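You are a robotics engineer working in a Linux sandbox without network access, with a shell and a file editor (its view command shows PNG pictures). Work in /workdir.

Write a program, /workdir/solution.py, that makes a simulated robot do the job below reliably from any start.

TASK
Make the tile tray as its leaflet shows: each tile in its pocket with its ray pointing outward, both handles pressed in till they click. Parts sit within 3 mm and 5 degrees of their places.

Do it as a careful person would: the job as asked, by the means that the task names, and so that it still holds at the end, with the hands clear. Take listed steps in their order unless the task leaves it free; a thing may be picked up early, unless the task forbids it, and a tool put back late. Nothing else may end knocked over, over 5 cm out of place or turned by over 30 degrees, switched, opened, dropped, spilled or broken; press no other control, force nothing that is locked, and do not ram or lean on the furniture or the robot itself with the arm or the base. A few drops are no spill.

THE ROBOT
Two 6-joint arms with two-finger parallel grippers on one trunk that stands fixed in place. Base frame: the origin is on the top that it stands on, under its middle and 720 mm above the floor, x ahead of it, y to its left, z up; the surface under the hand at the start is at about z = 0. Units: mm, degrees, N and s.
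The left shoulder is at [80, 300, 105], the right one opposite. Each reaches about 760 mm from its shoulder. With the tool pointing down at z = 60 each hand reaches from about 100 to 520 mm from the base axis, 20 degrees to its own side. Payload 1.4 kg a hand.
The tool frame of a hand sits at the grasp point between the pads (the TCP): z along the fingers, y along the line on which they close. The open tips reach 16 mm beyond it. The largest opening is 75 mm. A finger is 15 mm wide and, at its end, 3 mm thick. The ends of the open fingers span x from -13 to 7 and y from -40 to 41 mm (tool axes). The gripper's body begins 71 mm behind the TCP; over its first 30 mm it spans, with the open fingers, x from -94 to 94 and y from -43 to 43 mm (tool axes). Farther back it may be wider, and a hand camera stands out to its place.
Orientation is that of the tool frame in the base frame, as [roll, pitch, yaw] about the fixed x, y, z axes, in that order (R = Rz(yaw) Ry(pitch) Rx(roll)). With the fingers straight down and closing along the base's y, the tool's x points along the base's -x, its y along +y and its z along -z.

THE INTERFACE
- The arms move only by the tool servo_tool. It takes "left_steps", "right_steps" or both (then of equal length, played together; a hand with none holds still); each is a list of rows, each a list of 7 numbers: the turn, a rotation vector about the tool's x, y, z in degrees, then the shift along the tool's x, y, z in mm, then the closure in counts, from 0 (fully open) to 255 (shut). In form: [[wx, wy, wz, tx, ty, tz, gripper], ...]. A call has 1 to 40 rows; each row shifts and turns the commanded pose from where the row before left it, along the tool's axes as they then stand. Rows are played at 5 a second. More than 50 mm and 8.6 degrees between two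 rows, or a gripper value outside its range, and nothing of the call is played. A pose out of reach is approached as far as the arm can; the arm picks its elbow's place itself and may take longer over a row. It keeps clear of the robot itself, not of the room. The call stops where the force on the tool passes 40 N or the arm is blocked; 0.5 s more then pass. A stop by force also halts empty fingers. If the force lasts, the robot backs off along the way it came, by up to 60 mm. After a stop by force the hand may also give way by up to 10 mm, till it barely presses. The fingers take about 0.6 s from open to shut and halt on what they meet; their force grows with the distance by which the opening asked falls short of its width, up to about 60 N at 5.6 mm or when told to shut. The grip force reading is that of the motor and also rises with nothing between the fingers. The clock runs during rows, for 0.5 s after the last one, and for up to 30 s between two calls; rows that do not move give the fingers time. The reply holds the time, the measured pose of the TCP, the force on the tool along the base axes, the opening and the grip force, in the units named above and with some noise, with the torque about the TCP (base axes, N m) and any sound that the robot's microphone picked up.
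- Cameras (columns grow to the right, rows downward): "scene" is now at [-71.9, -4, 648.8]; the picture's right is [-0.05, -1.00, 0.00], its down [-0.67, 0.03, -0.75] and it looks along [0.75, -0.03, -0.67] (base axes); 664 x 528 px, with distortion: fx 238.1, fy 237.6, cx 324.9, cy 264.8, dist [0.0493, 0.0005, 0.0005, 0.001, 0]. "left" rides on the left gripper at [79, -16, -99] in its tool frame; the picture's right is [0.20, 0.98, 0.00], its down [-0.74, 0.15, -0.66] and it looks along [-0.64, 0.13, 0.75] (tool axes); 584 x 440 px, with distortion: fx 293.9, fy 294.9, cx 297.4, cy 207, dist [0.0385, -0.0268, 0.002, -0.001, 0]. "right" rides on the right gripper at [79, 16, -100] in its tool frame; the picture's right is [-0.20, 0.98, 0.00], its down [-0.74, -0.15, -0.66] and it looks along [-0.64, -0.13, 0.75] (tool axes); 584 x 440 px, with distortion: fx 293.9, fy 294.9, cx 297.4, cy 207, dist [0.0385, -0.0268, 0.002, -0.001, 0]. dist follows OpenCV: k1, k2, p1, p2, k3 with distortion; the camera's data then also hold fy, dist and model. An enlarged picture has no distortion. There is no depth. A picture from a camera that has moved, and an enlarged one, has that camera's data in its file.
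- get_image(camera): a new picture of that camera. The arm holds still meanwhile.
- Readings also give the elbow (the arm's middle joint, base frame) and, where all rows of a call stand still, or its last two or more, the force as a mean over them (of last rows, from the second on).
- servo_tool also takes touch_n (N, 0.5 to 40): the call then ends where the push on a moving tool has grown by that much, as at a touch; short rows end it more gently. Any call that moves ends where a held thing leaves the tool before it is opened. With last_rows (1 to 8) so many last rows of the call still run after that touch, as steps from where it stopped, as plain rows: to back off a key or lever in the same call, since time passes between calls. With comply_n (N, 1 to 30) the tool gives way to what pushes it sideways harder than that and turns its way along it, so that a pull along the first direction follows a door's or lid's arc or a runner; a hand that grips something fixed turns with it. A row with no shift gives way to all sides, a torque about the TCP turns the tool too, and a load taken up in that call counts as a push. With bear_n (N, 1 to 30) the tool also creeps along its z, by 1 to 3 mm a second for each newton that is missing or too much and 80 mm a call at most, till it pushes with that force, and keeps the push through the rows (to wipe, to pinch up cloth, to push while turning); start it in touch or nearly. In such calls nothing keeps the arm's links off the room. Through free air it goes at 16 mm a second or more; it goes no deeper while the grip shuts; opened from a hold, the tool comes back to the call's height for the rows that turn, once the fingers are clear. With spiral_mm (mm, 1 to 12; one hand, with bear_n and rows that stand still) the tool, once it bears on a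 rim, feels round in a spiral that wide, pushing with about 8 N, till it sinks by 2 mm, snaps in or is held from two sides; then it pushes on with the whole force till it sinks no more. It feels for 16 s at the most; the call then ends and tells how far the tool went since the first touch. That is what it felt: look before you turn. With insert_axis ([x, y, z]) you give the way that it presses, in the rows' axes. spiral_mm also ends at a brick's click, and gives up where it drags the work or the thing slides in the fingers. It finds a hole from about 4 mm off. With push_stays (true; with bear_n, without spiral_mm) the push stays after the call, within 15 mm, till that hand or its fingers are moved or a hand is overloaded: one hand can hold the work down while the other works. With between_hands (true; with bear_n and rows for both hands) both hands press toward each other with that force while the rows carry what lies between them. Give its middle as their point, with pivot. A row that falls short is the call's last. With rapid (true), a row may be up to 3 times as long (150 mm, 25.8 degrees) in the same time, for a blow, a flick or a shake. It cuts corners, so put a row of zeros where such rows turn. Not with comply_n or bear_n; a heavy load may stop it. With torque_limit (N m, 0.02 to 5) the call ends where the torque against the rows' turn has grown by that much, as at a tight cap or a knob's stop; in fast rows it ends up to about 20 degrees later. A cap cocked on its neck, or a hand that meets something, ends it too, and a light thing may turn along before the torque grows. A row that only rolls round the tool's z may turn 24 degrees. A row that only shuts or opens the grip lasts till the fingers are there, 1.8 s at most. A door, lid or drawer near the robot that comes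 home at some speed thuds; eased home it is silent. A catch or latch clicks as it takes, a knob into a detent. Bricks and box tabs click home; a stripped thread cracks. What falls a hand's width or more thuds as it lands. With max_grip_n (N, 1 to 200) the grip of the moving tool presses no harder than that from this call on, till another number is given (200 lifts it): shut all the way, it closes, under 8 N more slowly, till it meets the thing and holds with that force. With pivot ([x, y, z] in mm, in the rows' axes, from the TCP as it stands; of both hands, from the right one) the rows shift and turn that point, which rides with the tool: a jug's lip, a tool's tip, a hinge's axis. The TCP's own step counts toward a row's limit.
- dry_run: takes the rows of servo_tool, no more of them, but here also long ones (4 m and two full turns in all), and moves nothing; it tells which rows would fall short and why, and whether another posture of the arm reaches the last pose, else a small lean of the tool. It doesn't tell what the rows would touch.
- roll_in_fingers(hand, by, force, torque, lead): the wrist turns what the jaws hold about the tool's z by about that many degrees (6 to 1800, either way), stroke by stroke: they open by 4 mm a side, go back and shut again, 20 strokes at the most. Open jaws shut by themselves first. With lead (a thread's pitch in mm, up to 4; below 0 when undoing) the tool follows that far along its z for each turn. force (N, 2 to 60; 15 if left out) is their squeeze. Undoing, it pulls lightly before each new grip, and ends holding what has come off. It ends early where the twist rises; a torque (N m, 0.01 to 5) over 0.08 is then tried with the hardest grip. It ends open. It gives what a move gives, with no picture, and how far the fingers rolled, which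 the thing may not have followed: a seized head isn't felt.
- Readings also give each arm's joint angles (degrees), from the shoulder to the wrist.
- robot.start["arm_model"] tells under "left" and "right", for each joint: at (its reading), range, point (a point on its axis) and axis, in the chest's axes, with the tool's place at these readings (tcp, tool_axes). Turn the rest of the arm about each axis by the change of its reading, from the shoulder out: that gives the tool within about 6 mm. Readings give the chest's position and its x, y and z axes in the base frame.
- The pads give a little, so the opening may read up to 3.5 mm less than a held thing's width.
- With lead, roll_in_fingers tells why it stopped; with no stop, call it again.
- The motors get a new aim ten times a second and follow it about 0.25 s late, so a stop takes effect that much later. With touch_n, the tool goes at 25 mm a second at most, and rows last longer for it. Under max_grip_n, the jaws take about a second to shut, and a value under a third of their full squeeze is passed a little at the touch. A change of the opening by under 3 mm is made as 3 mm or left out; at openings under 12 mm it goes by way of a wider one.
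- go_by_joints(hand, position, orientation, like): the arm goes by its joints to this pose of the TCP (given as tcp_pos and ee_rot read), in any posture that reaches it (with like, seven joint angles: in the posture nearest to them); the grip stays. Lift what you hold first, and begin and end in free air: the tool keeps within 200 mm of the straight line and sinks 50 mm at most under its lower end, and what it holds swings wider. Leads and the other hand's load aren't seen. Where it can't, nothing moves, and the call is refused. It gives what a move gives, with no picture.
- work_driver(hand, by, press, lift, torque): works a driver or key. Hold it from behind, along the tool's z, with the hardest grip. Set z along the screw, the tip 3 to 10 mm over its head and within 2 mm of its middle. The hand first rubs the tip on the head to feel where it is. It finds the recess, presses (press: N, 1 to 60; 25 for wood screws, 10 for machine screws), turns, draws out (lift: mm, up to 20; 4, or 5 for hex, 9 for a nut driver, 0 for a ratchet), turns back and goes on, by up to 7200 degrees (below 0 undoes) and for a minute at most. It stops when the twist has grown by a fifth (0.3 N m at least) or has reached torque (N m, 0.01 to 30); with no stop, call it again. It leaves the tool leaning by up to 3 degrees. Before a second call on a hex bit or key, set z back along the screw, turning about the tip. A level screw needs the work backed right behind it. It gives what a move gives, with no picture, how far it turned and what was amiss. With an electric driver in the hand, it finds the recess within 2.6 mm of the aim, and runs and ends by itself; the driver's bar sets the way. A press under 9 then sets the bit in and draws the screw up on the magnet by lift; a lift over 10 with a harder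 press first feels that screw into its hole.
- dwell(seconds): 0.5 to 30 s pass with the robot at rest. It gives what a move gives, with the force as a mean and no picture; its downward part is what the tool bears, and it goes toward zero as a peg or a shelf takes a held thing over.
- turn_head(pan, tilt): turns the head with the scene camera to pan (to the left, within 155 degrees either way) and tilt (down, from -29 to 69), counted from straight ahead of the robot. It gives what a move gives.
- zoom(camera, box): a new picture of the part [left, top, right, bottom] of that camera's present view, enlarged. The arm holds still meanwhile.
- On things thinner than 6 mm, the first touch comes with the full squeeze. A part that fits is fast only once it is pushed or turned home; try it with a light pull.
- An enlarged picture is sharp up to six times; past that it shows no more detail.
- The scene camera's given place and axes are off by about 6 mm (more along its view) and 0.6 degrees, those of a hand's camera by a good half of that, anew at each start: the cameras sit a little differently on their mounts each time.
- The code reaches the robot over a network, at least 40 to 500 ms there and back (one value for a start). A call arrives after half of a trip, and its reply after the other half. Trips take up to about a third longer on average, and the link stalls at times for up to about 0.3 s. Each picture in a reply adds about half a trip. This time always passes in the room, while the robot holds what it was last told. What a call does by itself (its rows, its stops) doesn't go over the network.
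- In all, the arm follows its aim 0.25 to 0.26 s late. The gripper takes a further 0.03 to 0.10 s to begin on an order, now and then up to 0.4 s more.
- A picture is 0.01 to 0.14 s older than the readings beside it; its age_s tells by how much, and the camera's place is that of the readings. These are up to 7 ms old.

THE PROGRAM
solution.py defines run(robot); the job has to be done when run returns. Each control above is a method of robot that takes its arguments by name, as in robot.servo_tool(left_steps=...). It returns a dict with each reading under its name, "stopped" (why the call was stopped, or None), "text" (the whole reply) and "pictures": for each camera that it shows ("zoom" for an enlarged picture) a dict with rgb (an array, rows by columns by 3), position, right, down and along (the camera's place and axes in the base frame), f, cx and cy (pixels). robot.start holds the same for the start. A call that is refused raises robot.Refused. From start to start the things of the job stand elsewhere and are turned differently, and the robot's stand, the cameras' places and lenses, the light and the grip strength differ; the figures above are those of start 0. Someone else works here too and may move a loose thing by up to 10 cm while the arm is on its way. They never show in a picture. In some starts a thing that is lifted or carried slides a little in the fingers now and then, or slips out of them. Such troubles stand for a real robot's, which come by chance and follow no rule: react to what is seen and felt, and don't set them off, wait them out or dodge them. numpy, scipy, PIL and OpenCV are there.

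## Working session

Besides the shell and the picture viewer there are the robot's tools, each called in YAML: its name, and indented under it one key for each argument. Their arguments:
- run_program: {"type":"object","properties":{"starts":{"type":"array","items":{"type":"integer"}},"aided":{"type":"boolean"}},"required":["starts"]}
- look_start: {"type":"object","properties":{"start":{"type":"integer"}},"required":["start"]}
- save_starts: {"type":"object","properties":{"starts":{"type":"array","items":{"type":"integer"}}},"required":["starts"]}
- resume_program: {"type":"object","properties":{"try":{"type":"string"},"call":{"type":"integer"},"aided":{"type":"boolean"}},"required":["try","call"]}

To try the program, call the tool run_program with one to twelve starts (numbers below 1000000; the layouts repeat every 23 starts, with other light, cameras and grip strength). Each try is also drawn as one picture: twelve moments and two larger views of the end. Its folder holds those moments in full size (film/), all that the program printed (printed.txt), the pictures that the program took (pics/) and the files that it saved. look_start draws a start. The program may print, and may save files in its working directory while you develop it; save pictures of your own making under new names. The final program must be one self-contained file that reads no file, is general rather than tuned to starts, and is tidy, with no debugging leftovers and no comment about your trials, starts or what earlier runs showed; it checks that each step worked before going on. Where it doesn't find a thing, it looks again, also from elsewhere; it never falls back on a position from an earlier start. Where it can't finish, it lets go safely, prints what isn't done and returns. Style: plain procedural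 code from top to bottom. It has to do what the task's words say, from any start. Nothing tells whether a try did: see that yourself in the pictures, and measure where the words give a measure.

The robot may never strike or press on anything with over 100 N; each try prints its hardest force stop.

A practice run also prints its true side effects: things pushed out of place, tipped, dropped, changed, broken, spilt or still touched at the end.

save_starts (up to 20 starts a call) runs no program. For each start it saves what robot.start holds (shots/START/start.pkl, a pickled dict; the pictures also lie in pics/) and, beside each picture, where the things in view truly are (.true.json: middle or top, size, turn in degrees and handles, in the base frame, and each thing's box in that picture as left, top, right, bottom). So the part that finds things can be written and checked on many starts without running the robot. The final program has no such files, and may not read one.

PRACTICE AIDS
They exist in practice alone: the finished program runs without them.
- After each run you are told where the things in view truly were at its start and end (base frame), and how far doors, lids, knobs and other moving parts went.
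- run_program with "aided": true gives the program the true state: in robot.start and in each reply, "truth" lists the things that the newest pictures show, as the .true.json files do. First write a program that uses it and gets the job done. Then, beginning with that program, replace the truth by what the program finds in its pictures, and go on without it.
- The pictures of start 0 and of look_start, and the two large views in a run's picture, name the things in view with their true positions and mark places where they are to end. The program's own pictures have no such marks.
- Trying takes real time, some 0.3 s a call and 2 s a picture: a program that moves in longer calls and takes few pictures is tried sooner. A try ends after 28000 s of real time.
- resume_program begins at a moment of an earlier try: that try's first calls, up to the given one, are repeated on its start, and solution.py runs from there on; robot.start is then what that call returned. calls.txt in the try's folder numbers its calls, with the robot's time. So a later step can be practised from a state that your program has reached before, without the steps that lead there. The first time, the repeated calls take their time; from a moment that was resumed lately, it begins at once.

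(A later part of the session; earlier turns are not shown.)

```bash
cd /workdir; sed -n 1,420p solution.py
```

```text
"""Assemble the tile tray: the middle tile, the edge tiles, the corner tiles and then both handles.

The head camera maps the table, and each arm learns its own errors from views of the tray. Every part is looked at from
close by before it is gripped, lined up with its place under the hand cameras, and checked once it is in. The left hand
does all the fitting; the right one passes parts on to it and watches the handles go in.

Poses are 4 x 4 matrices in mm, in the base frame unless said otherwise; angles are in degrees.
"""
import cv2
import numpy as np
from numpy.linalg import inv, norm
from scipy.optimize import least_squares
from scipy.spatial.transform import Rotation


# -------------------- Poses

def shift(x=0.0, y=0.0, z=0.0):
    T = np.eye(4)
    T[:3, 3] = x, y, z
    return T


def turn(x=0.0, y=0.0, z=0.0):
    """The rotation with this rotation vector, in degrees."""
    T = np.eye(4)
    T[:3, :3] = cv2.Rodrigues(np.radians([x, y, z], dtype=float))[0]
    return T


def rotvec(T):
    return Rotation.from_matrix(T[:3, :3]).as_rotvec(degrees=True)


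def nudge(T, d):
    """T shifted by d[:3] and turned about its own origin by d[3:], along the base axes."""
    N = turn(*d[3:]) @ T
    N[:3, 3] = T[:3, 3] + d[:3]
    return N


def gap_to(A, B):
    """The nudge that takes A to B."""
    return np.r_[B[:3, 3] - A[:3, 3], rotvec(B @ inv(A))]


def apply(T, points):
    return np.asarray(points, float) @ T[:3, :3].T + T[:3, 3]


def yaw_of(T):
    return np.degrees(np.arctan2(T[1, 0], T[0, 0]))


def tilt_of(T):
    return np.degrees(np.arccos(np.clip(T[2, 2], -1, 1)))


# -------------------- Fitting outlines to pictures

def make_view(pic):
    pose = shift(*pic['position'])
    u, _, v = np.linalg.svd(np.array([pic['right'], pic['down'], pic['along']]).T)
    pose[:3, :3] = u @ v
    return dict(rgb=np.asarray(pic['rgb'], np.float32), pose=pose, dist=pic.get('dist', [0] * 5),
                hidden=np.zeros(pic['rgb'].shape[:2], np.uint8),
                f=np.array([pic['f'], pic.get('fy', pic['f'])]), c=np.array([pic['cx'], pic['cy']]))


def project(view, points):
    P = apply(inv(view['pose']), points)
    depth = np.maximum(P[..., 2], 1.0)
    x, y = np.clip(P[..., 0] / depth, -2, 2), np.clip(P[..., 1] / depth, -2, 2)
    k1, k2, p1, p2 = view['dist'][:4]
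    r = np.minimum(x * x + y * y, 2.0)
    s = 1 + k1 * r + k2 * r * r
    uv = np.stack([x * s + 2 * p1 * x * y + p2 * (r + 2 * x * x), y * s + p1 * (r + 2 * y * y) + 2 * p2 * x * y], -1)
    return uv * view['f'] + view['c']


def sample(image, uv):
    uv = np.ascontiguousarray(uv, np.float32)
    return cv2.remap(image, uv, None, cv2.INTER_LINEAR, borderMode=cv2.BORDER_REPLICATE)


def shown(view, uv):
    """Which of a grid of pixels lie in the picture and clear of the hand's own fingers."""
    height, width = view['hidden'].shape
    inside = (uv > 3).all(-1) & (uv[..., 0] < width - 4) & (uv[..., 1] < height - 4)
    return inside & (sample(view['hidden'], uv) == 0)


def strip(start, end, count, channel=0):
    """Outline samples along a prism between two cross-sections. Seen from the camera, the outside is to the right of
    the way from start to end."""
    start, end = (np.resize(np.array(s, float), (16, 3)) for s in (start, end))
    return [(start + (end - start) * s, end - start, channel) for s in (np.arange(count) + 0.5) / count]


def outline(strips):
    return tuple(np.array(part) for part in zip(*strips))


def blocked(view, points, boxes):
    """Which points lie behind one of the boxes (pose, half size); a box around the camera hides nothing."""
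    hidden = np.zeros(len(points), bool)
    for pose, half in boxes:
        eye = apply(inv(pose), view['pose'][:3, 3])
        ray = apply(inv(pose), points) - eye + 1e-9
        a, b = (-np.array(half) - eye) / ray, (np.array(half) - eye) / ray
        near, far = np.minimum(a, b).max(1), np.maximum(a, b).min(1)
        hidden |= (near < far) & (near < 1) & (near > 0)
    return hidden


def silhouette(view, model, pose, boxes):
    """The visible outline points of a model: in its own frame, in the picture, their outward normals and channels."""
    sections, ways, channel = model
    uv = project(view, apply(pose, sections))
    along = project(view, apply(pose, sections.mean(1) + 0.01 * ways.mean(1))) - project(view, apply(pose, sections.mean(1)))
    pick = np.arange(len(uv)), (uv[..., 1] * along[:, :1] - uv[..., 0] * along[:, 1:]).argmax(1)
    points, uv = sections[pick], uv[pick]
    along = project(view, apply(pose, points + 0.01 * ways[pick])) - uv
    normal = along[:, ::-1] * [-1, 1] / (norm(along, axis=1, keepdims=True) + 1e-9)
    seen = shown(view, uv[None])[0] & ~blocked(view, apply(pose, points), boxes)
    return points[seen], uv[seen], normal[seen], channel[seen]


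def find_edges(images, uv, normal, channel, reach):
    """For each outline point: how far along its normal the nearest strong edge lies (pixels), and its strength."""
    steps = np.arange(-int(reach) - 2, int(reach) + 3)
    slope = np.zeros((len(uv), len(steps) - 2))
    for k in np.unique(channel):
        mine = channel == k
        profile = sample(images[k], uv[mine, None] + steps[:, None] * normal[mine, None])
        drop = profile[:, :-2] - profile[:, 2:]
        slope[mine] = norm(drop, axis=2) if drop.ndim == 3 else drop
    peak = (slope[:, 1:-1] >= slope[:, :-2]) & (slope[:, 1:-1] > slope[:, 2:])
    best = (peak * np.maximum(slope[:, 1:-1], 0) / (1 + (steps[2:-2] / reach) ** 2)).argmax(1)
    a, b, c = (slope[np.arange(len(uv)), best + i] for i in range(3))
    found = peak[np.arange(len(uv)), best] & (b > 0)
    return steps[best + 2] + found * 0.5 * (c - a) / np.maximum(2 * b - a - c, 1e-6), b * found


def fit(views, model, pose, reaches, spread=(10, 10, 10, 5, 5, 5), boxes=lambda pose: (), slack=(0.01, 0.01)):
    """Move a model's outline onto the edges of the views, given as (view, feature images).

    Each round looks for edges within one of the reaches (mm). The spread says how far off the pose may be, the slack
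    by how much all edges of a channel may seem to lie outside the model. Returns the pose and the share of points that
    lie on an edge."""
    guess, prior = pose, np.diag(1 / np.r_[spread, slack] ** 2)
    for reach in reaches:
        rows, misses, weights, widths = [], [], [], []
        for view, images in views:
            points, uv, normal, channel = silhouette(view, model, pose, boxes(pose))
            if len(points) < 4:
                continue
            scale = view['f'][0] / norm(apply(pose, points) - view['pose'][:3, 3], axis=1)
            width = max(reach * scale.mean(), 1.5)
            miss, strength = find_edges(images, uv, normal, channel, width)
            moved = project(view, np.array([apply(nudge(pose, d), points) for d in np.eye(6) * 0.01]))
            rows.append(np.c_[((moved - uv) * normal).sum(2).T * 100, np.eye(2)[channel] * scale[:, None]])
            misses.append(miss)
            weights.append(np.clip(strength, 0, 1) ** 2)
            widths.append(np.full(len(miss), width))
        if not rows:
            return guess, 0.0
        J, miss, weight, width = (np.concatenate(v) for v in (rows, misses, weights, widths))
        step = np.zeros(8)
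        for tight in (1.0, 0.5, 0.3, 0.3):
            w = weight / (1 + ((miss - J @ step) / (tight * width)) ** 2) ** 2 / (0.5 * width) ** 2
            pull = J.T @ (w * miss) + prior @ np.r_[gap_to(pose, guess), 0, 0]
            step = np.linalg.solve(J.T @ (J * w[:, None]) + prior, pull)
        pose = nudge(pose, step[:6])
    return pose, np.mean((np.abs(miss - J @ step) < 0.6 * width) & (weight > 0.2))


def slide(view, images, model, pose, reach, boxes=()):
    """The pose shifted across the view, by up to reach mm, to where its outline meets the most edges."""
    points, uv, normal, channel = silhouette(view, model, pose, boxes)
    if len(points) < 4:
        return pose
    depth = apply(inv(view['pose']), apply(pose, points))[:, 2].mean()
    pixel = view['f'][0] / depth
    grid = np.stack(np.meshgrid(*[np.arange(-reach, reach + 1, 1.5)] * 2), -1).reshape(-1, 2)
    score = np.zeros(len(grid))
    for k in np.unique(channel):
        soft = cv2.GaussianBlur(images[k], (0, 0), max(0.8 * pixel, 0.7))
        at, way = uv[channel == k] + grid[:, None] * pixel, normal[channel == k] * max(1.2 * pixel, 1)
        drop = sample(soft, at - way) - sample(soft, at + way)
        score += np.clip(norm(drop, axis=2) if drop.ndim == 3 else drop, -1.5, 1.5).sum(1)
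    return shift(*(view['pose'][:3, :2] @ grid[score.argmax()])) @ pose


# -------------------- The parts and how to see them

# Each tile's pocket as the leaflet shows it: rows away from the robot, columns to its left.
POCKETS = {'yellow': (0, 0), 'blue': (1, 0), 'orange': (-1, 0), 'green': (0, 1), 'pink': (0, -1),
           'teal': (1, 1), 'purple': (1, -1), 'white': (-1, 1), 'red': (-1, -1)}
BODY_COLOURS = {'yellow': (0.95, 0.44, 0.05), 'blue': (0.18, 0.39, 0.70), 'orange': (0.96, 0.48, 0.09),
                'green': (0.24, 0.56, 0.25), 'pink': (1.00, 0.58, 0.65), 'teal': (0.07, 0.52, 0.48),
                'purple': (0.47, 0.25, 0.57), 'white': (1.00, 0.96, 0.86), 'red': (0.82, 0.18, 0.14)}
PITCH = 53.0
TRAY_TOP = 24.0
TILE_PROUD = 5.4
BAR, BAR_ROUND, POST_X = (48, 6, 6), 2.6, 36
POST = ((-7, 3.8), (-26.5, 5.45), (-28.5, 2.9), (-33, 2.9))
HANDLE_ROLLS = (0, 180, 65, 90, 115, -65, -90, -115)
RINGS = (3.5, 7.8, 11.0, 15.7, 19.2)
RAYS = {1: [(-23, 24), (-14.0, 24), (-20.5, 12.7), (20.2, 0), (-20.5, -12.7), (-14.0, -24), (-23, -24)],
        2: [(-24, -10.0), (16.4, 16.4), (-10.0, -24), (-24, -24)]}


def kind_of(name):
    """0 for the middle tile, 1 for an edge tile, 2 for a corner tile."""
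    return int(np.abs(POCKETS[name]).sum())


def ray_turn(name):
    """From a tile's own frame (its top face, lying as in the finished tray) to the frame of its pattern."""
    x, y = POCKETS[name]
    return turn(z=np.degrees(np.arctan2(y, x)) - 45 * (kind_of(name) == 2))


def circle(x, y, z, radius, count, channel, outward=True):
    strips = []
    for angle in np.arange(count) * 360 / count:
        Q = shift(x, y, z) @ turn(z=angle)
        ends = apply(Q, [(radius, -0.1, 0)]), apply(Q, [(radius, 0.1, 0)])
        strips += strip(*(ends if outward else ends[::-1]), 1, channel)
    return strips


def rail(quarter, section, start, end, count):
    """Outline along y of a cross-section given in x and z, turned by so many quarter turns."""
    return strip(*(apply(turn(z=90 * quarter), [(x, y, z) for x, z in section]) for y in (start, end)), count)


def tray_outline():
    strips = []
    for k in range(4):
        far, wide = (114, 91) if k % 2 else (91, 114)
        strips += rail(k, [(far, 0), (far, -14)], 34 - wide, wide - 34, 24)
        for mid in (-PITCH, 0, PITCH):
            strips += rail(k, [(77.9, 0), (77.9, -4.6)], mid + 22, mid - 22, 7)
            strips += rail(k, [(28.2, -4.6), (28.2, -2), (26.5, -0.3)], mid - 22, mid + 22, 7)
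            strips += rail(k, [(24.8, -4.6), (24.8, -2), (26.5, -0.3)], mid + 22, mid - 22, 7)
        strips += circle(36 * (-1) ** k, 98 * (-1) ** (k // 2), 0, 3.4, 12, 0)
    return outline(strips)


def tile_outline(kind):
    edge = [(23.3 + 0.7 * np.cos(a), z + 0.7 * np.sin(a) * s) for z, s in ((-0.7, 1), (-9.3, -1)) for a in (0, 0.5, 1, 1.57)]
    strips = [s for k in range(4) for s in rail(k, edge, -21, 21, 18) + rail(k, [(23.6, -0.3)], -21, 21, 12)]
    if kind == 0:
        for i, radius in enumerate(RINGS[1:]):
            strips += circle(0, 0, 0, radius, 14, 1, i % 2 == 0)
    else:
        for a, b in zip(RAYS[kind], RAYS[kind][1:]):
            a, b = np.r_[a, 0], np.r_[b, 0]
            if max(abs(a + b)) < 46.5:
                strips += strip([b + 0.1 * (a - b)], [a + 0.1 * (b - a)], int(norm(b - a) / 2.2), 1)
    return outline(strips)


def tile_pattern(kind):
    """A tile's face at 1 mm a pixel, x along the columns: +1 where it is yellow, -1 where it must not be."""
    x, y = np.meshgrid(np.arange(-32.0, 33), np.arange(-32.0, 33))
    edge = np.maximum(abs(x), abs(y))
    if kind == 0:
        yellow = np.searchsorted(RINGS, np.hypot(x, y)) % 2
    else:
        yellow = cv2.fillPoly(np.zeros(x.shape, np.uint8), [np.int32((np.array(RAYS[kind]) + 32) * 16)], 1, shift=4)
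    return np.where(edge <= 23, 2.0 * yellow - 1, -0.5 * (edge > 25) * (edge < 29)).astype(np.float32)


def finger_outline(gap):
    strips = []
    for side in (1, -1):
        for a, b, count in (((7, 5.8, -2), (7, 2.85, 14.5), 14), ((6.9, 2.1, 15.7), (6.9, 0.5, 15.7), 3),
                            ((5.5, 0, 16), (-2.6, 0, 16), 8), ((-5.4, 0, 14.5), (-16.5, 0, 2), 14)):
            strips += strip(*[[(x, side * (gap / 2 + y), z)] for x, y, z in (a, b)[::side]], count)
    return outline(strips)


def handle_outline():
    """The handle's frame lies in the middle of its bar, x along the bar and the pins towards -z."""
    angles = np.radians([90 * k + a for k in range(4) for a in (0, 30, 60, 90)])
    signs = np.repeat([(1, 1), (-1, 1), (-1, -1), (1, -1)], 4, 0)
    across, lengthwise = (signs * (np.array(half) - BAR_ROUND) + BAR_ROUND * np.c_[np.cos(angles), np.sin(angles)]
                          for half in (BAR[1:], BAR[:2]))
    prisms = [([np.insert(across, 0, x, 1) for x in (-43, 43)], 22, 0)]
    prisms += [([np.insert(lengthwise, axis, d, 1) for d in (-3, 3)], 4, 0) for axis in (1, 2)]
    angles = np.arange(16) * np.pi / 8
    for x in (-POST_X, POST_X):
        rings = [np.c_[x + r * np.cos(angles), r * np.sin(angles), np.full(16, z)] for z, r in POST]
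        prisms += [(rings[:2], 9, 1), (rings[2:], 3, 1)]
    return outline([s for (a, b), count, channel in prisms
                    for s in strip(a, b, count, channel) + strip(b, a, count, channel)])


TRAY = tray_outline()
HANDLE = handle_outline()
TILES = [tile_outline(kind) for kind in range(3)]
PATTERNS = [tile_pattern(kind) for kind in range(3)]


def ramp(value, start, end):
    return np.clip((value - start) / (end - start), 0, 1)


def features(view, name):
    """Pictures derived from a view: in some a clear edge is a step of about one, others say from 0 to 1 what is there."""
    if name not in view:
        rgb = cv2.GaussianBlur(view['rgb'], (0, 0), 0.8)
        r, g, b = rgb.transpose(2, 0, 1)
        top = rgb.max(2) + 4
        level = cv2.GaussianBlur(top, (0, 0), 6) + 6
        brass = (g - b) / (r + g + 8) * 20
        view[name] = {
            'dark': lambda: -(r + g) / level * 3.5,
            'black': lambda: -top / level * 10,
            'colour': lambda: rgb / level[..., None] * 9,
            'tint': lambda: np.dstack([(rgb - rgb.mean(2, keepdims=True)) * 16, rgb.mean(2) * 4]) / level[..., None],
            'yellow': lambda: np.maximum(np.minimum(r, g) - b, 0) / level * 8,
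            'green': lambda: g / level * 14,
            'brass': lambda: brass,
            'is yellow': lambda: ramp((np.minimum(r, g) - b) / top, 0.45, 0.6),
            'is brass': lambda: ramp(brass, 4.0, 4.9) * ramp(g / (r + 1), 0.4, 0.46),
            'is wood': lambda: ramp(brass, 1.2, 1.9) * ramp(brass, 5.4, 4.6) * ramp(g / (r + 1), 0.95, 0.87),
            'is dark': lambda: ramp(top / np.median(top), 0.85, 0.7),
            'is white': lambda: ramp(top / np.median(top), 1.05, 1.25) * ramp(rgb.min(2) / top, 0.65, 0.75),
        }[name]()
    return view[name]


def plan_view(view, image, low, high, z, step):
    """An image as seen from above on the level z; x runs along the columns. Also tells what the view shows of it."""
    x, y = np.meshgrid(np.arange(low[0], high[0], step), np.arange(low[1], high[1], step))
    uv = project(view, np.dstack([x, y, np.full(x.shape, z)]))
    return sample(image, uv), shown(view, uv)


def tile_guesses(view, kind, near, radius):
    """Poses, level and leaning, at which a tile's pattern matches the yellow near a point; the best come first."""
    step, size = 1.0, 81
    low = np.array(near[:2]) - radius - step * (size // 2)
    area = low, 2 * np.array(near[:2]) - low + 1, near[2], step
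    yellow, seen = plan_view(view, features(view, 'is yellow'), *area)
    if kind == 0:
        green, _ = plan_view(view, view['rgb'][..., 1], *area)
        yellow += np.clip(8 * (green / (cv2.GaussianBlur(green, (0, 0), 3) + 1) - 1), -1, 1)
    yellow = cv2.GaussianBlur(np.where(seen, yellow, 0.25).astype(np.float32), (0, 0), 0.8)
    sight = near - view['pose'][:3, 3]
    flatten = np.c_[np.eye(2), -sight[:2] / sight[2]]
    guesses = []
    for lean in [np.eye(4)] + [turn(15 * np.cos(a), 15 * np.sin(a)) for a in np.arange(8) * np.pi / 4]:
        turned = []
        for yaw in range(0, 360 if kind else 90, 10):
            R = lean @ turn(z=yaw)
            A = flatten @ R[:3, :2] / step
            T = cv2.warpAffine(PATTERNS[kind], np.c_[A, size // 2 - A @ [32, 32]], (size, size))
            T = np.where(T > 0, T / T[T > 0].sum(), -T / T[T < 0].sum())
            _, score, _, at = cv2.minMaxLoc(cv2.matchTemplate(yellow, T, cv2.TM_CCORR))
            turned.append((score, shift(*(low + step * (np.array(at) + size // 2)), near[2]) @ R))
        guesses.append(max(turned, key=lambda g: g[0]))
    guesses = guesses[:1] + sorted(guesses[1:], key=lambda g: -g[0])[:3]
    return [pose for score, pose in guesses if score > 0.35]


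def tile_face(view, kind, pose, boxes):
    """The colours that a view shows on a tile's face at a pose of its pattern: where it should be yellow, and elsewhere."""
    y, x = np.nonzero(abs(cv2.blur(PATTERNS[kind], (3, 3))) > 0.95)
    points = apply(pose, np.c_[x - 32, y - 32, 0 * x])
    uv = project(view, points)[None]
    seen = shown(view, uv)[0] & ~blocked(view, points, boxes)
    rgb, ray = sample(view['rgb'], uv)[0], PATTERNS[kind][y, x] > 0
    return rgb[seen & ray], rgb[seen & ~ray]


def yellowness(rgb):
    return (rgb[:, :2].min(1) - rgb[:, 2]) / (rgb.max(1) + 4)


def tile_images(view, kind):
    """The features for a tile's edges and for its pattern; the rings of the middle tile are sharpest in the green channel."""
    return [features(view, 'tint'), features(view, 'yellow' if kind else 'green')]


def fit_tile(view, kind, guesses, spread, boxes=(), reaches=(3, 2, 1.5, 1, 0.7, 0.5)):
    """The best fit of a tile's pattern from these guesses, as its quality (2 at best) and its pose."""
    found, pair = [(0.0, None)], (view, tile_images(view, kind))
    for guess in guesses:
        pose, share = fit([pair], TILES[kind], guess, reaches, spread, lambda _: boxes, (0.03, 0.3))
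        ray, body = tile_face(view, kind, pose, boxes)
        if min(len(ray), len(body)) > 80:
            rgb = np.vstack([ray, body])
            yellow = yellowness(rgb) if kind else rgb[:, 1] / (rgb[:, 0] + 4)
            match = np.corrcoef(yellow, np.arange(len(rgb)) < len(ray))[0, 1]
            found.append((share + match if min(share, match) > 0.5 else 0.0, pose))
    return max(found, key=lambda tile: tile[0])


def tile_name(view, kind, pose, boxes):
    """The tile of a kind whose colours a view shows at a pose of its pattern, or None. Glare pales the lighter parts."""
    ray, body = tile_face(view, kind, pose, boxes)
    colour = np.median(body[body.min(1) <= np.percentile(body.min(1), 40)], 0)
    hue = colour / (norm(colour) + 1)
    off, name = min((norm(hue - np.divide(paint, norm(paint))), name)
                    for name, paint in BODY_COLOURS.items() if kind_of(name) == kind)
    return name if off < 0.3 and np.percentile(yellowness(ray), 75) > 0.4 else None


def find_tile(view, kind, near, radius, spread, boxes=(), guesses=()):
    """The best tile of a kind near a point, as (quality, name, pose), or None."""
    quality, pose = fit_tile(view, kind, [*guesses, *tile_guesses(view, kind, np.array(near, float), radius)], spread, boxes)
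    name = tile_name(view, kind, pose, boxes) if quality else None
    return (quality, name, pose @ inv(ray_turn(name))) if name else None
```

run_program:
  starts: [48,49,50,51,53,55,57,69,70,75,77,79]
  aided: false

```text
start 48: the program ran to its end; ended at 946 s after 612 calls; force stops 0; side effects: none; picture: runs/031_start48/film.png
truly, at the start (base frame, mm): teal tile middle [262.0, 405.0, 15.0], turned 94.0 degrees; blue tile middle [411.0, 438.0, 15.0], turned -58.0 degrees; purple tile middle [457.0, -236.0, 15.0], turned 118.0 degrees; green tile middle [266.0, -403.0, 15.0], turned 178.0 degrees; yellow tile middle [462.0, 339.0, 15.0], turned -84.0 degrees; pink tile middle [269.0, -197.0, 15.0], turned -85.0 degrees; white tile middle [498.0, 452.0, 15.0], turned 74.0 degrees; orange tile middle [366.0, -352.0, 15.0], turned 144.0 degrees; tray handle middle [470.0, 230.0, 33.0], turned 0.0 degrees; tray handle middle [379.0, -174.0, 13.0], turned 90.0 degrees; tile parts board middle [363.0, -340.0, 5.0], turned -90.0 degrees; tile work board middle [355.0, 245.0, 11.0], turned -90.0 degrees; tray frame middle [310.0, 147.0, 17.0], turned -90.0 degrees; tile tray leaflet middle [640.0, 10.0, 133.0], turned -90.0 degrees
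truly, at the end (base frame, mm): teal tile middle [363.0, 200.0, 24.0], turned -90.0 degrees; blue tile middle [363.0, 149.0, 24.0], turned -90.0 degrees; purple tile middle [363.0, 94.0, 24.0], turned -90.0 degrees; green tile middle [311.0, 200.0, 24.0], turned -90.0 degrees; yellow tile middle [310.0, 148.0, 24.0], turned -90.0 degrees; pink tile middle [311.0, 95.0, 24.0], turned -90.0 degrees; white tile middle [257.0, 200.0, 24.0], turned -90.0 degrees; orange tile middle [258.0, 148.0, 24.0], turned -90.0 degrees; red tile middle [257.0, 95.0, 24.0], turned -90.0 degrees; tray handle middle [311.0, 50.0, 36.0], turned -90.0 degrees; tray handle middle [310.0, 246.0, 36.0], turned -90.0 degrees; tile parts board middle [363.0, -340.0, 5.0], turned -90.0 degrees
The tray is finished.

start 49: the program ran to its end; ended at 1063 s after 600 calls; force stops 0; side effects: none; picture: runs/031_start49/film.png
truly, at the start (base frame, mm): teal tile middle [211.0, 509.0, 15.0], turned 170.0 degrees; blue tile middle [357.0, 497.0, 15.0], turned -17.0 degrees; purple tile middle [279.0, -393.0, 15.0], turned 166.0 degrees; green tile middle [334.0, -303.0, 15.0], turned 21.0 degrees; yellow tile middle [451.0, 446.0, 15.0], turned 149.0 degrees; pink tile middle [431.0, -336.0, 15.0], turned -67.0 degrees; white tile middle [331.0, 408.0, 15.0], turned 163.0 degrees; orange tile middle [400.0, -212.0, 15.0], turned 13.0 degrees; red tile middle [226.0, 377.0, 15.0], turned 12.0 degrees; tray handle middle [353.0, 44.0, 6.0], turned 91.0 degrees; tray handle middle [422.0, 185.0, 16.0], turned -82.0 degrees; tile parts board middle [321.0, -327.0, 5.0], turned -94.0 degrees; tile work board middle [305.0, 295.0, 11.0], turned -90.0 degrees; tray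 frame middle [260.0, 197.0, 17.0], turned -90.0 degrees; tile tray leaflet middle [597.0, 62.0, 133.0], turned -90.0 degrees
truly, at the end (base frame, mm): teal tile middle [314.0, 250.0, 24.0], turned -90.0 degrees; blue tile middle [313.0, 198.0, 24.0], turned -90.0 degrees; purple tile middle [313.0, 143.0, 24.0], turned -90.0 degrees; green tile middle [260.0, 250.0, 24.0], turned -90.0 degrees; yellow tile middle [260.0, 197.0, 24.0], turned 90.0 degrees; pink tile middle [259.0, 145.0, 24.0], turned -91.0 degrees; white tile middle [207.0, 251.0, 24.0], turned -91.0 degrees; orange tile middle [208.0, 199.0, 24.0], turned -90.0 degrees; red tile middle [207.0, 145.0, 24.0], turned -90.0 degrees; tray handle middle [260.0, 100.0, 36.0], turned -91.0 degrees; tray handle middle [261.0, 296.0, 36.0], turned -90.0 degrees; tile parts board middle [321.0, -327.0, 5.0], turned -94.0 degrees
The tray is finished.

start 50: the program ran to its end; ended at 1138 s after 757 calls; force stops 0; side effects: none; picture: runs/031_start50/film.png
truly, at the start (base frame, mm): teal tile middle [224.0, 582.0, 12.0], turned 5.0 degrees; blue tile middle [384.0, 579.0, 13.0], turned -154.0 degrees; purple tile middle [463.0, -233.0, 15.0], turned -171.0 degrees; green tile middle [284.0, -245.0, 15.0], turned 143.0 degrees; yellow tile middle [516.0, 513.0, 13.0], turned -104.0 degrees; pink tile middle [390.0, -160.0, 15.0], turned 60.0 degrees; white tile middle [365.0, 445.0, 15.0], turned 3.0 degrees; orange tile middle [461.0, -153.0, 15.0], turned 82.0 degrees; red tile middle [276.0, 430.0, 15.0], turned -18.0 degrees; tray handle middle [452.0, 191.0, 23.0], turned -125.0 degrees; tray handle middle [399.0, 26.0, 6.0], turned -148.0 degrees; tile parts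 board middle [343.0, -253.0, 5.0], turned -100.0 degrees; tile work board middle [355.0, 345.0, 11.0], turned -90.0 degrees; tray frame middle [310.0, 247.0, 17.0], turned -90.0 degrees; order tray middle [430.0, 980.0, 195.0], turned -90.0 degrees
truly, at the end (base frame, mm): teal tile middle [363.0, 301.0, 24.0], turned -89.0 degrees; blue tile middle [363.0, 248.0, 24.0], turned -90.0 degrees; purple tile middle [362.0, 194.0, 24.0], turned -90.0 degrees; green tile middle [310.0, 300.0, 24.0], turned -90.0 degrees; yellow tile middle [309.0, 248.0, 24.0], turned -180.0 degrees; pink tile middle [309.0, 194.0, 24.0], turned -90.0 degrees; white tile middle [257.0, 301.0, 24.0], turned -90.0 degrees; orange tile middle [257.0, 248.0, 24.0], turned -90.0 degrees; red tile middle [257.0, 194.0, 24.0], turned -90.0 degrees; tray handle middle [309.0, 345.0, 36.0], turned -89.0 degrees; tray handle middle [310.0, 149.0, 36.0], turned -89.0 degrees; tile parts board middle [343.0, -253.0, 5.0], turned -100.0 degrees
Slipped from the left hand: green
Slipped from the left hand: green
The tray is finished.

start 51: the program ran to its end; ended at 916 s after 591 calls; force stops 0; side effects: none; picture: runs/031_start51/film.png
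truly, at the start (base frame, mm): teal tile middle [445.0, 334.0, 15.0], turned 2.0 degrees; blue tile middle [348.0, 481.0, 12.0], turned 93.0 degrees; purple tile middle [352.0, -245.0, 15.0], turned 88.0 degrees; green tile middle [433.0, -345.0, 15.0], turned -89.0 degrees; yellow tile middle [464.0, 422.0, 15.0], turned -93.0 degrees; pink tile middle [225.0, -221.0, 15.0], turned 1.0 degrees; white tile middle [523.0, 268.0, 12.0], turned -132.0 degrees; orange tile middle [456.0, -236.0, 15.0], turned -162.0 degrees; red tile middle [299.0, 343.0, 15.0], turned -30.0 degrees; tray handle middle [426.0, 139.0, 16.0], turned 174.0 degrees; tray handle middle [481.0, -91.0, 6.0], turned 5.0 degrees; tile work board middle [355.0, 245.0, 11.0], turned -90.0 degrees; tile parts board middle [337.0, -326.0, 5.0], turned -92.0 degrees; tray frame middle [310.0, 147.0, 17.0], turned -90.0 degrees; tile tray leaflet middle [640.0, 10.0, 133.0], turned -90.0 degrees
truly, at the end (base frame, mm): teal tile middle [362.0, 199.0, 24.0], turned -90.0 degrees; blue tile middle [363.0, 147.0, 24.0], turned -90.0 degrees; purple tile middle [362.0, 93.0, 24.0], turned -90.0 degrees; green tile middle [309.0, 199.0, 24.0], turned -90.0 degrees; yellow tile middle [309.0, 147.0, 24.0], turned 90.0 degrees; pink tile middle [310.0, 94.0, 24.0], turned -90.0 degrees; white tile middle [257.0, 201.0, 24.0], turned -90.0 degrees; orange tile middle [257.0, 148.0, 24.0], turned -90.0 degrees; red tile middle [257.0, 94.0, 24.0], turned -90.0 degrees; tray handle middle [309.0, 49.0, 36.0], turned -90.0 degrees; tray handle middle [310.0, 245.0, 36.0], turned -90.0 degrees; tile parts board middle [338.0, -326.0, 5.0], turned -92.0 degrees
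Slipped from the left hand: yellow
The tray is finished.

start 53: the program ran to its end; ended at 1126 s after 691 calls; force stops 0; side effects: none; picture: runs/031_start53/film.png
truly, at the start (base frame, mm): teal tile middle [299.0, 563.0, 15.0], turned 113.0 degrees; blue tile middle [423.0, 567.0, 15.0], turned -145.0 degrees; purple tile middle [308.0, -160.0, 15.0], turned 106.0 degrees; green tile middle [265.0, -295.0, 15.0], turned -50.0 degrees; yellow tile middle [451.0, 417.0, 15.0], turned -114.0 degrees; pink tile middle [499.0, -141.0, 15.0], turned 78.0 degrees; white tile middle [380.0, 430.0, 15.0], turned 92.0 degrees; orange tile middle [399.0, -282.0, 15.0], turned 172.0 degrees; red tile middle [318.0, 404.0, 15.0], turned 91.0 degrees; tray handle middle [429.0, 203.0, 16.0], turned 175.0 degrees; tray handle middle [441.0, 19.0, 6.0], turned -60.0 degrees; tile work board middle [355.0, 345.0, 11.0], turned -90.0 degrees; tile parts board middle [372.0, -240.0, 5.0], turned -89.0 degrees; tray frame middle [310.0, 247.0, 17.0], turned -90.0 degrees; tile tray leaflet middle [647.0, 116.0, 133.0], turned -90.0 degrees
truly, at the end (base frame, mm): teal tile middle [364.0, 299.0, 24.0], turned -90.0 degrees; blue tile middle [364.0, 246.0, 24.0], turned -90.0 degrees; purple tile middle [364.0, 193.0, 24.0], turned -90.0 degrees; green tile middle [312.0, 300.0, 24.0], turned -90.0 degrees; yellow tile middle [311.0, 247.0, 24.0], turned 180.0 degrees; pink tile middle [312.0, 194.0, 24.0], turned -90.0 degrees; white tile middle [258.0, 300.0, 24.0], turned -91.0 degrees; orange tile middle [258.0, 247.0, 24.0], turned -90.0 degrees; red tile middle [258.0, 194.0, 24.0], turned -90.0 degrees; tray handle middle [311.0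, 149.0, 36.0], turned -90.0 degrees; tray handle middle [311.0, 345.0, 36.0], turned -90.0 degrees; tile parts board middle [372.0, -240.0, 5.0], turned -89.0 degrees
The tray is finished.

start 55: the program ran to its end; ended at 990 s after 615 calls; force stops 0; side effects: none; picture: runs/031_start55/film.png
truly, at the start (base frame, mm): teal tile middle [283.0, 386.0, 15.0], turned 99.0 degrees; blue tile middle [394.0, 357.0, 15.0], turned 151.0 degrees; purple tile middle [216.0, -236.0, 15.0], turned -2.0 degrees; green tile middle [478.0, -238.0, 15.0], turned 13.0 degrees; yellow tile middle [492.0, 482.0, 12.0], turned -137.0 degrees; pink tile middle [331.0, -233.0, 15.0], turned -176.0 degrees; white tile middle [498.0, 348.0, 15.0], turned -112.0 degrees; orange tile middle [400.0, -375.0, 15.0], turned -159.0 degrees; red tile middle [271.0, 303.0, 15.0], turned -83.0 degrees; tray handle middle [452.0, 189.0, 16.0], turned -155.0 degrees; tray handle middle [462.0, -55.0, 6.0], turned 111.0 degrees; tile parts board middle [359.0, -319.0, 5.0], turned -91.0 degrees; tile work board middle [355.0, 245.0, 11.0], turned -90.0 degrees; tray frame middle [310.0, 147.0, 17.0], turned -90.0 degrees; tile tray leaflet middle [640.0, 10.0, 133.0], turned -90.0 degrees
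truly, at the end (base frame, mm): teal tile middle [364.0, 199.0, 24.0], turned -90.0 degrees; blue tile middle [364.0, 148.0, 24.0], turned -90.0 degrees; purple tile middle [363.0, 93.0, 24.0], turned -90.0 degrees; green tile middle [310.0, 199.0, 24.0], turned -90.0 degrees; yellow tile middle [310.0, 147.0, 24.0], turned 180.0 degrees; pink tile middle [312.0, 94.0, 24.0], turned -90.0 degrees; white tile middle [258.0, 201.0, 24.0], turned -90.0 degrees; orange tile middle [259.0, 146.0, 24.0], turned -90.0 degrees; red tile middle [257.0, 94.0, 24.0], turned -90.0 degrees; tray handle middle [311.0, 49.0, 36.0], turned 90.0 degrees; tray handle middle [311.0, 245.0, 36.0], turned -91.0 degrees; tile parts board middle [359.0, -319.0, 5.0], turned -91.0 degrees
The tray is finished.

start 57: the program ran to its end; ended at 862 s after 585 calls; force stops 0; side effects: none; picture: runs/031_start57/film.png
truly, at the start (base frame, mm): teal tile middle [276.0, 518.0, 15.0], turned 73.0 degrees; blue tile middle [385.0, 586.0, 11.0], turned -9.0 degrees; purple tile middle [405.0, -197.0, 15.0], turned 11.0 degrees; green tile middle [329.0, -255.0, 15.0], turned -93.0 degrees; yellow tile middle [504.0, 443.0, 15.0], turned 31.0 degrees; pink tile middle [459.0, -115.0, 15.0], turned -7.0 degrees; white tile middle [469.0, 525.0, 15.0], turned 175.0 degrees; orange tile middle [320.0, -179.0, 15.0], turned -57.0 degrees; red tile middle [339.0, 426.0, 15.0], turned -55.0 degrees; tray handle middle [492.0, 228.0, 16.0], turned -132.0 degrees; tray handle middle [429.0, 41.0, 6.0], turned 68.0 degrees; tile parts board middle [362.0, -186.0, 5.0], turned -87.0 degrees; tile work board middle [355.0, 345.0, 11.0], turned -90.0 degrees; tray frame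 middle [310.0, 247.0, 17.0], turned -90.0 degrees; order tray middle [430.0, 980.0, 195.0], turned -90.0 degrees
truly, at the end (base frame, mm): teal tile middle [364.0, 300.0, 24.0], turned -90.0 degrees; blue tile middle [363.0, 248.0, 24.0], turned -90.0 degrees; purple tile middle [363.0, 193.0, 24.0], turned -90.0 degrees; green tile middle [312.0, 300.0, 24.0], turned -90.0 degrees; yellow tile middle [310.0, 247.0, 24.0], turned 0.0 degrees; pink tile middle [311.0, 194.0, 24.0], turned -90.0 degrees; white tile middle [257.0, 300.0, 24.0], turned -90.0 degrees; orange tile middle [258.0, 248.0, 24.0], turned -90.0 degrees; red tile middle [258.0, 194.0, 24.0], turned -91.0 degrees; tray handle middle [311.0, 149.0, 36.0], turned -90.0 degrees; tray handle middle [311.0, 345.0, 36.0], turned -90.0 degrees
The tray is finished.

start 69: the program ran to its end; ended at 1069 s after 643 calls; force stops 0; side effects: none; picture: runs/031_start69/film.png
truly, at the start (base frame, mm): teal tile middle [320.0, 428.0, 15.0], turned -151.0 degrees; blue tile middle [395.0, 450.0, 15.0], turned 15.0 degrees; purple tile middle [323.0, -307.0, 15.0], turned -133.0 degrees; green tile middle [295.0, -401.0, 15.0], turned 147.0 degrees; yellow tile middle [502.0, 333.0, 15.0], turned -9.0 degrees; pink tile middle [258.0, -225.0, 15.0], turned 65.0 degrees; white tile middle [499.0, 455.0, 15.0], turned -101.0 degrees; orange tile middle [464.0, -260.0, 15.0], turned 5.0 degrees; red tile middle [403.0, 365.0, 15.0], turned -117.0 degrees; tray handle middle [450.0, 109.0, 23.0], turned 178.0 degrees; tray handle middle [395.0, -163.0, 21.0], turned 96.0 degrees; tile work board middle [355.0, 245.0, 11.0], turned -90.0 degrees; tile parts board middle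 [375.0, -340.0, 5.0], turned -90.0 degrees; tray frame middle [310.0, 147.0, 17.0], turned -90.0 degrees; tile tray leaflet middle [644.0, -14.0, 133.0], turned -91.0 degrees
truly, at the end (base frame, mm): teal tile middle [362.0, 200.0, 24.0], turned -90.0 degrees; blue tile middle [363.0, 147.0, 24.0], turned -90.0 degrees; purple tile middle [363.0, 93.0, 24.0], turned -91.0 degrees; green tile middle [311.0, 199.0, 24.0], turned -90.0 degrees; yellow tile middle [311.0, 146.0, 24.0], turned -90.0 degrees; pink tile middle [311.0, 93.0, 24.0], turned -90.0 degrees; white tile middle [257.0, 200.0, 24.0], turned -90.0 degrees; orange tile middle [258.0, 145.0, 24.0], turned -90.0 degrees; red tile middle [258.0, 93.0, 24.0], turned -90.0 degrees; tray handle middle [310.0, 48.0, 36.0], turned -90.0 degrees; tray handle middle [310.0, 244.0, 36.0], turned 91.0 degrees; tile parts board middle [375.0, -340.0, 5.0], turned -90.0 degrees
Slipped from the right hand: first handle
The tray is finished.

start 70: the program ran to its end; ended at 1157 s after 676 calls; force stops 0; side effects: none; picture: runs/031_start70/film.png
truly, at the start (base frame, mm): teal tile middle [463.0, 465.0, 15.0], turned 99.0 degrees; purple tile middle [281.0, -464.0, 15.0], turned -105.0 degrees; green tile middle [366.0, -292.0, 15.0], turned 86.0 degrees; yellow tile middle [386.0, 480.0, 12.0], turned -178.0 degrees; pink tile middle [240.0, -182.0, 5.0], turned 172.0 degrees; white tile middle [466.0, 376.0, 15.0], turned -106.0 degrees; orange tile middle [371.0, -420.0, 15.0], turned 164.0 degrees; red tile middle [344.0, 319.0, 15.0], turned -14.0 degrees; tray handle middle [470.0, 230.0, 33.0], turned 0.0 degrees; tray handle middle [485.0, 46.0, 16.0], turned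 -27.0 degrees; tile work board middle [355.0, 245.0, 11.0], turned -90.0 degrees; tile parts board middle [391.0, -385.0, 5.0], turned -89.0 degrees; tray frame middle [310.0, 147.0, 17.0], turned -90.0 degrees; tile tray leaflet middle [640.0, 10.0, 133.0], turned -90.0 degrees
truly, at the end (base frame, mm): teal tile middle [364.0, 199.0, 24.0], turned -90.0 degrees; blue tile middle [363.0, 146.0, 24.0], turned -90.0 degrees; purple tile middle [363.0, 93.0, 24.0], turned -91.0 degrees; green tile middle [311.0, 199.0, 24.0], turned -90.0 degrees; yellow tile middle [310.0, 146.0, 24.0], turned 90.0 degrees; pink tile middle [309.0, 93.0, 24.0], turned -90.0 degrees; white tile middle [257.0, 200.0, 24.0], turned -90.0 degrees; orange tile middle [258.0, 146.0, 24.0], turned -90.0 degrees; red tile middle [257.0, 93.0, 24.0], turned -90.0 degrees; tray handle middle [309.0, 49.0, 36.0], turned -91.0 degrees; tray handle middle [311.0, 245.0, 36.0], turned 89.0 degrees; tile parts board middle [391.0, -385.0, 5.0], turned -89.0 degrees
Slipped from the right hand: green
Slipped from the left hand: pink
Slipped from the left hand: purple
The tray is finished.

start 75: the program ran to its end; ended at 1007 s after 649 calls; force stops 0; side effects: none; picture: runs/031_start75/film.png
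truly, at the start (base frame, mm): teal tile middle [242.0, 635.0, 11.0], turned -97.0 degrees; blue tile middle [330.0, 565.0, 15.0], turned -177.0 degrees; purple tile middle [231.0, -287.0, 15.0], turned 107.0 degrees; green tile middle [212.0, -171.0, 15.0], turned -71.0 degrees; yellow tile middle [412.0, 478.0, 15.0], turned 167.0 degrees; pink tile middle [165.0, -24.0, 10.0], turned -23.0 degrees; white tile middle [466.0, 589.0, 14.0], turned 126.0 degrees; orange tile middle [422.0, -140.0, 15.0], turned 97.0 degrees; red tile middle [248.0, 458.0, 15.0], turned -87.0 degrees; tray handle middle [415.0, 317.0, 16.0], turned 86.0 degrees; tray handle middle [378.0, 71.0, 6.0], turned 179.0 degrees; tile parts board middle [306.0, -206.0, 5.0], turned -91.0 degrees; tile work board middle [305.0, 395.0, 11.0], turned -90.0 degrees; tray frame middle [260.0, 297.0, 17.0], turned -90.0 degrees; order tray middle [380.0, 1030.0, 195.0], turned -90.0 degrees
truly, at the end (base frame, mm): teal tile middle [313.0, 351.0, 24.0], turned -90.0 degrees; blue tile middle [313.0, 299.0, 24.0], turned -90.0 degrees; purple tile middle [313.0, 244.0, 24.0], turned -90.0 degrees; green tile middle [261.0, 350.0, 24.0], turned -90.0 degrees; yellow tile middle [260.0, 297.0, 24.0], turned 90.0 degrees; pink tile middle [261.0, 245.0, 24.0], turned -90.0 degrees; white tile middle [207.0, 350.0, 24.0], turned -90.0 degrees; orange tile middle [208.0, 297.0, 24.0], turned -90.0 degrees; red tile middle [207.0, 245.0, 24.0], turned -90.0 degrees; tray handle middle [261.0, 200.0, 36.0], turned -90.0 degrees; tray handle middle [260.0, 396.0, 36.0], turned -90.0 degrees; tile parts board middle [306.0, -206.0, 5.0], turned -91.0 degrees
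The tray is finished.

start 77: the program ran to its end; ended at 986 s after 612 calls; force stops 0; side effects: none; picture: runs/031_start77/film.png
truly, at the start (base frame, mm): teal tile middle [295.0, 515.0, 15.0], turned -94.0 degrees; blue tile middle [387.0, 533.0, 15.0], turned 96.0 degrees; purple tile middle [378.0, -311.0, 15.0], turned 158.0 degrees; green tile middle [324.0, -147.0, 15.0], turned -9.0 degrees; yellow tile middle [485.0, 523.0, 15.0], turned 20.0 degrees; pink tile middle [459.0, -156.0, 15.0], turned 116.0 degrees; white tile middle [345.0, 436.0, 15.0], turned 29.0 degrees; orange tile middle [477.0, -269.0, 15.0], turned 54.0 degrees; red tile middle [501.0, 443.0, 15.0], turned -51.0 degrees; tray handle middle [401.0, 50.0, 6.0], turned 129.0 degrees; tray handle middle [501.0, 407.0, 16.0], turned 66.0 degrees; tile parts board middle [375.0, -240.0, 5.0], turned -90.0 degrees; tile work board middle [355.0, 345.0, 11.0], turned -90.0 degrees; tray frame middle [310.0, 247.0, 17.0], turned -90.0 degrees
truly, at the end (base frame, mm): teal tile middle [362.0, 301.0, 24.0], turned -90.0 degrees; blue tile middle [363.0, 248.0, 24.0], turned -90.0 degrees; purple tile middle [362.0, 194.0, 24.0], turned -90.0 degrees; green tile middle [309.0, 300.0, 24.0], turned -90.0 degrees; yellow tile middle [309.0, 248.0, 24.0], turned 0.0 degrees; pink tile middle [310.0, 195.0, 24.0], turned -90.0 degrees; white tile middle [258.0, 302.0, 24.0], turned -90.0 degrees; orange tile middle [258.0, 249.0, 24.0], turned -90.0 degrees; red tile middle [257.0, 195.0, 24.0], turned -90.0 degrees; tray handle middle [310.0, 346.0, 36.0], turned -90.0 degrees; tray handle middle [310.0, 150.0, 36.0], turned -90.0 degrees; tile parts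 board middle [375.0, -240.0, 5.0], turned -90.0 degrees
Slipped from the right hand: orange
The tray is finished.

start 79: the program ran to its end; ended at 994 s after 642 calls; force stops 0; side effects: none; picture: runs/031_start79/film.png
truly, at the start (base frame, mm): blue tile middle [367.0, 513.0, 15.0], turned 36.0 degrees; purple tile middle [507.0, -265.0, 15.0], turned 48.0 degrees; green tile middle [462.0, -397.0, 15.0], turned -159.0 degrees; yellow tile middle [498.0, 379.0, 15.0], turned 153.0 degrees; pink tile middle [278.0, -196.0, 15.0], turned -8.0 degrees; white tile middle [361.0, 403.0, 15.0], turned -93.0 degrees; orange tile middle [382.0, -396.0, 15.0], turned -100.0 degrees; red tile middle [281.0, 373.0, 15.0], turned -43.0 degrees; tray handle middle [460.0, 239.0, 16.0], turned 38.0 degrees; tray handle middle [467.0, -5.0, 6.0], turned 57.0 degrees; tile work board middle [355.0, 295.0, 11.0], turned -90.0 degrees; tile parts board middle [403.0, -334.0, 5.0], turned -93.0 degrees; tray frame middle [310.0, 197.0, 17.0], turned -90.0 degrees; tile tray leaflet middle [640.0, 60.0, 133.0], turned -90.0 degrees
truly, at the end (base frame, mm): teal tile middle [363.0, 250.0, 24.0], turned -90.0 degrees; blue tile middle [363.0, 196.0, 24.0], turned -90.0 degrees; purple tile middle [364.0, 143.0, 24.0], turned -90.0 degrees; green tile middle [312.0, 249.0, 24.0], turned -90.0 degrees; yellow tile middle [311.0, 197.0, 24.0], turned 91.0 degrees; pink tile middle [311.0, 144.0, 24.0], turned -90.0 degrees; white tile middle [258.0, 250.0, 24.0], turned -90.0 degrees; orange tile middle [258.0, 197.0, 24.0], turned -90.0 degrees; red tile middle [258.0, 143.0, 24.0], turned -90.0 degrees; tray handle middle [311.0, 99.0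, 36.0], turned -90.0 degrees; tray handle middle [311.0, 295.0, 36.0], turned -91.0 degrees; tile parts board middle [403.0, -334.0, 5.0], turned -93.0 degrees
Slipped from the left hand: purple
Slipped from the right hand: first handle
The tray is finished.
```

```bash
cd /workdir; cp solution.py solution_031.py; md5sum solution.py; ls runs/031_start70 runs/031_start70/film; for d in runs/031_start*; do echo $d: $(cat $d/printed.txt | tr '\n' '|'); done
```

```text
a909129bb9c5031250adf6af610fa29a  solution.py
runs/031_start70:
calls.txt
film
film.png
pics
printed.txt
solution.py

runs/031_start70/film:
00_0s.png
01_46s.png
02_92s.png
03_132s.png
04_196s.png
05_277s.png
06_390s.png
07_543s.png
08_746s.png
09_875s.png
10_1025s.png
11_1157s.png
runs/031_start48: The tray is finished.|
runs/031_start49: The tray is finished.|
runs/031_start50: Slipped from the left hand: green|Slipped from the left hand: green|The tray is finished.|
runs/031_start51: Slipped from the left hand: yellow|The tray is finished.|
runs/031_start53: The tray is finished.|
runs/031_start55: The tray is finished.|
runs/031_start57: The tray is finished.|
runs/031_start69: Slipped from the right hand: first handle|The tray is finished.|
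runs/031_start70: Slipped from the right hand: green|Slipped from the left hand: pink|Slipped from the left hand: purple|The tray is finished.|
runs/031_start75: The tray is finished.|
runs/031_start77: Slipped from the right hand: orange|The tray is finished.|
runs/031_start79: Slipped from the left hand: purple|Slipped from the right hand: first handle|The tray is finished.|
```

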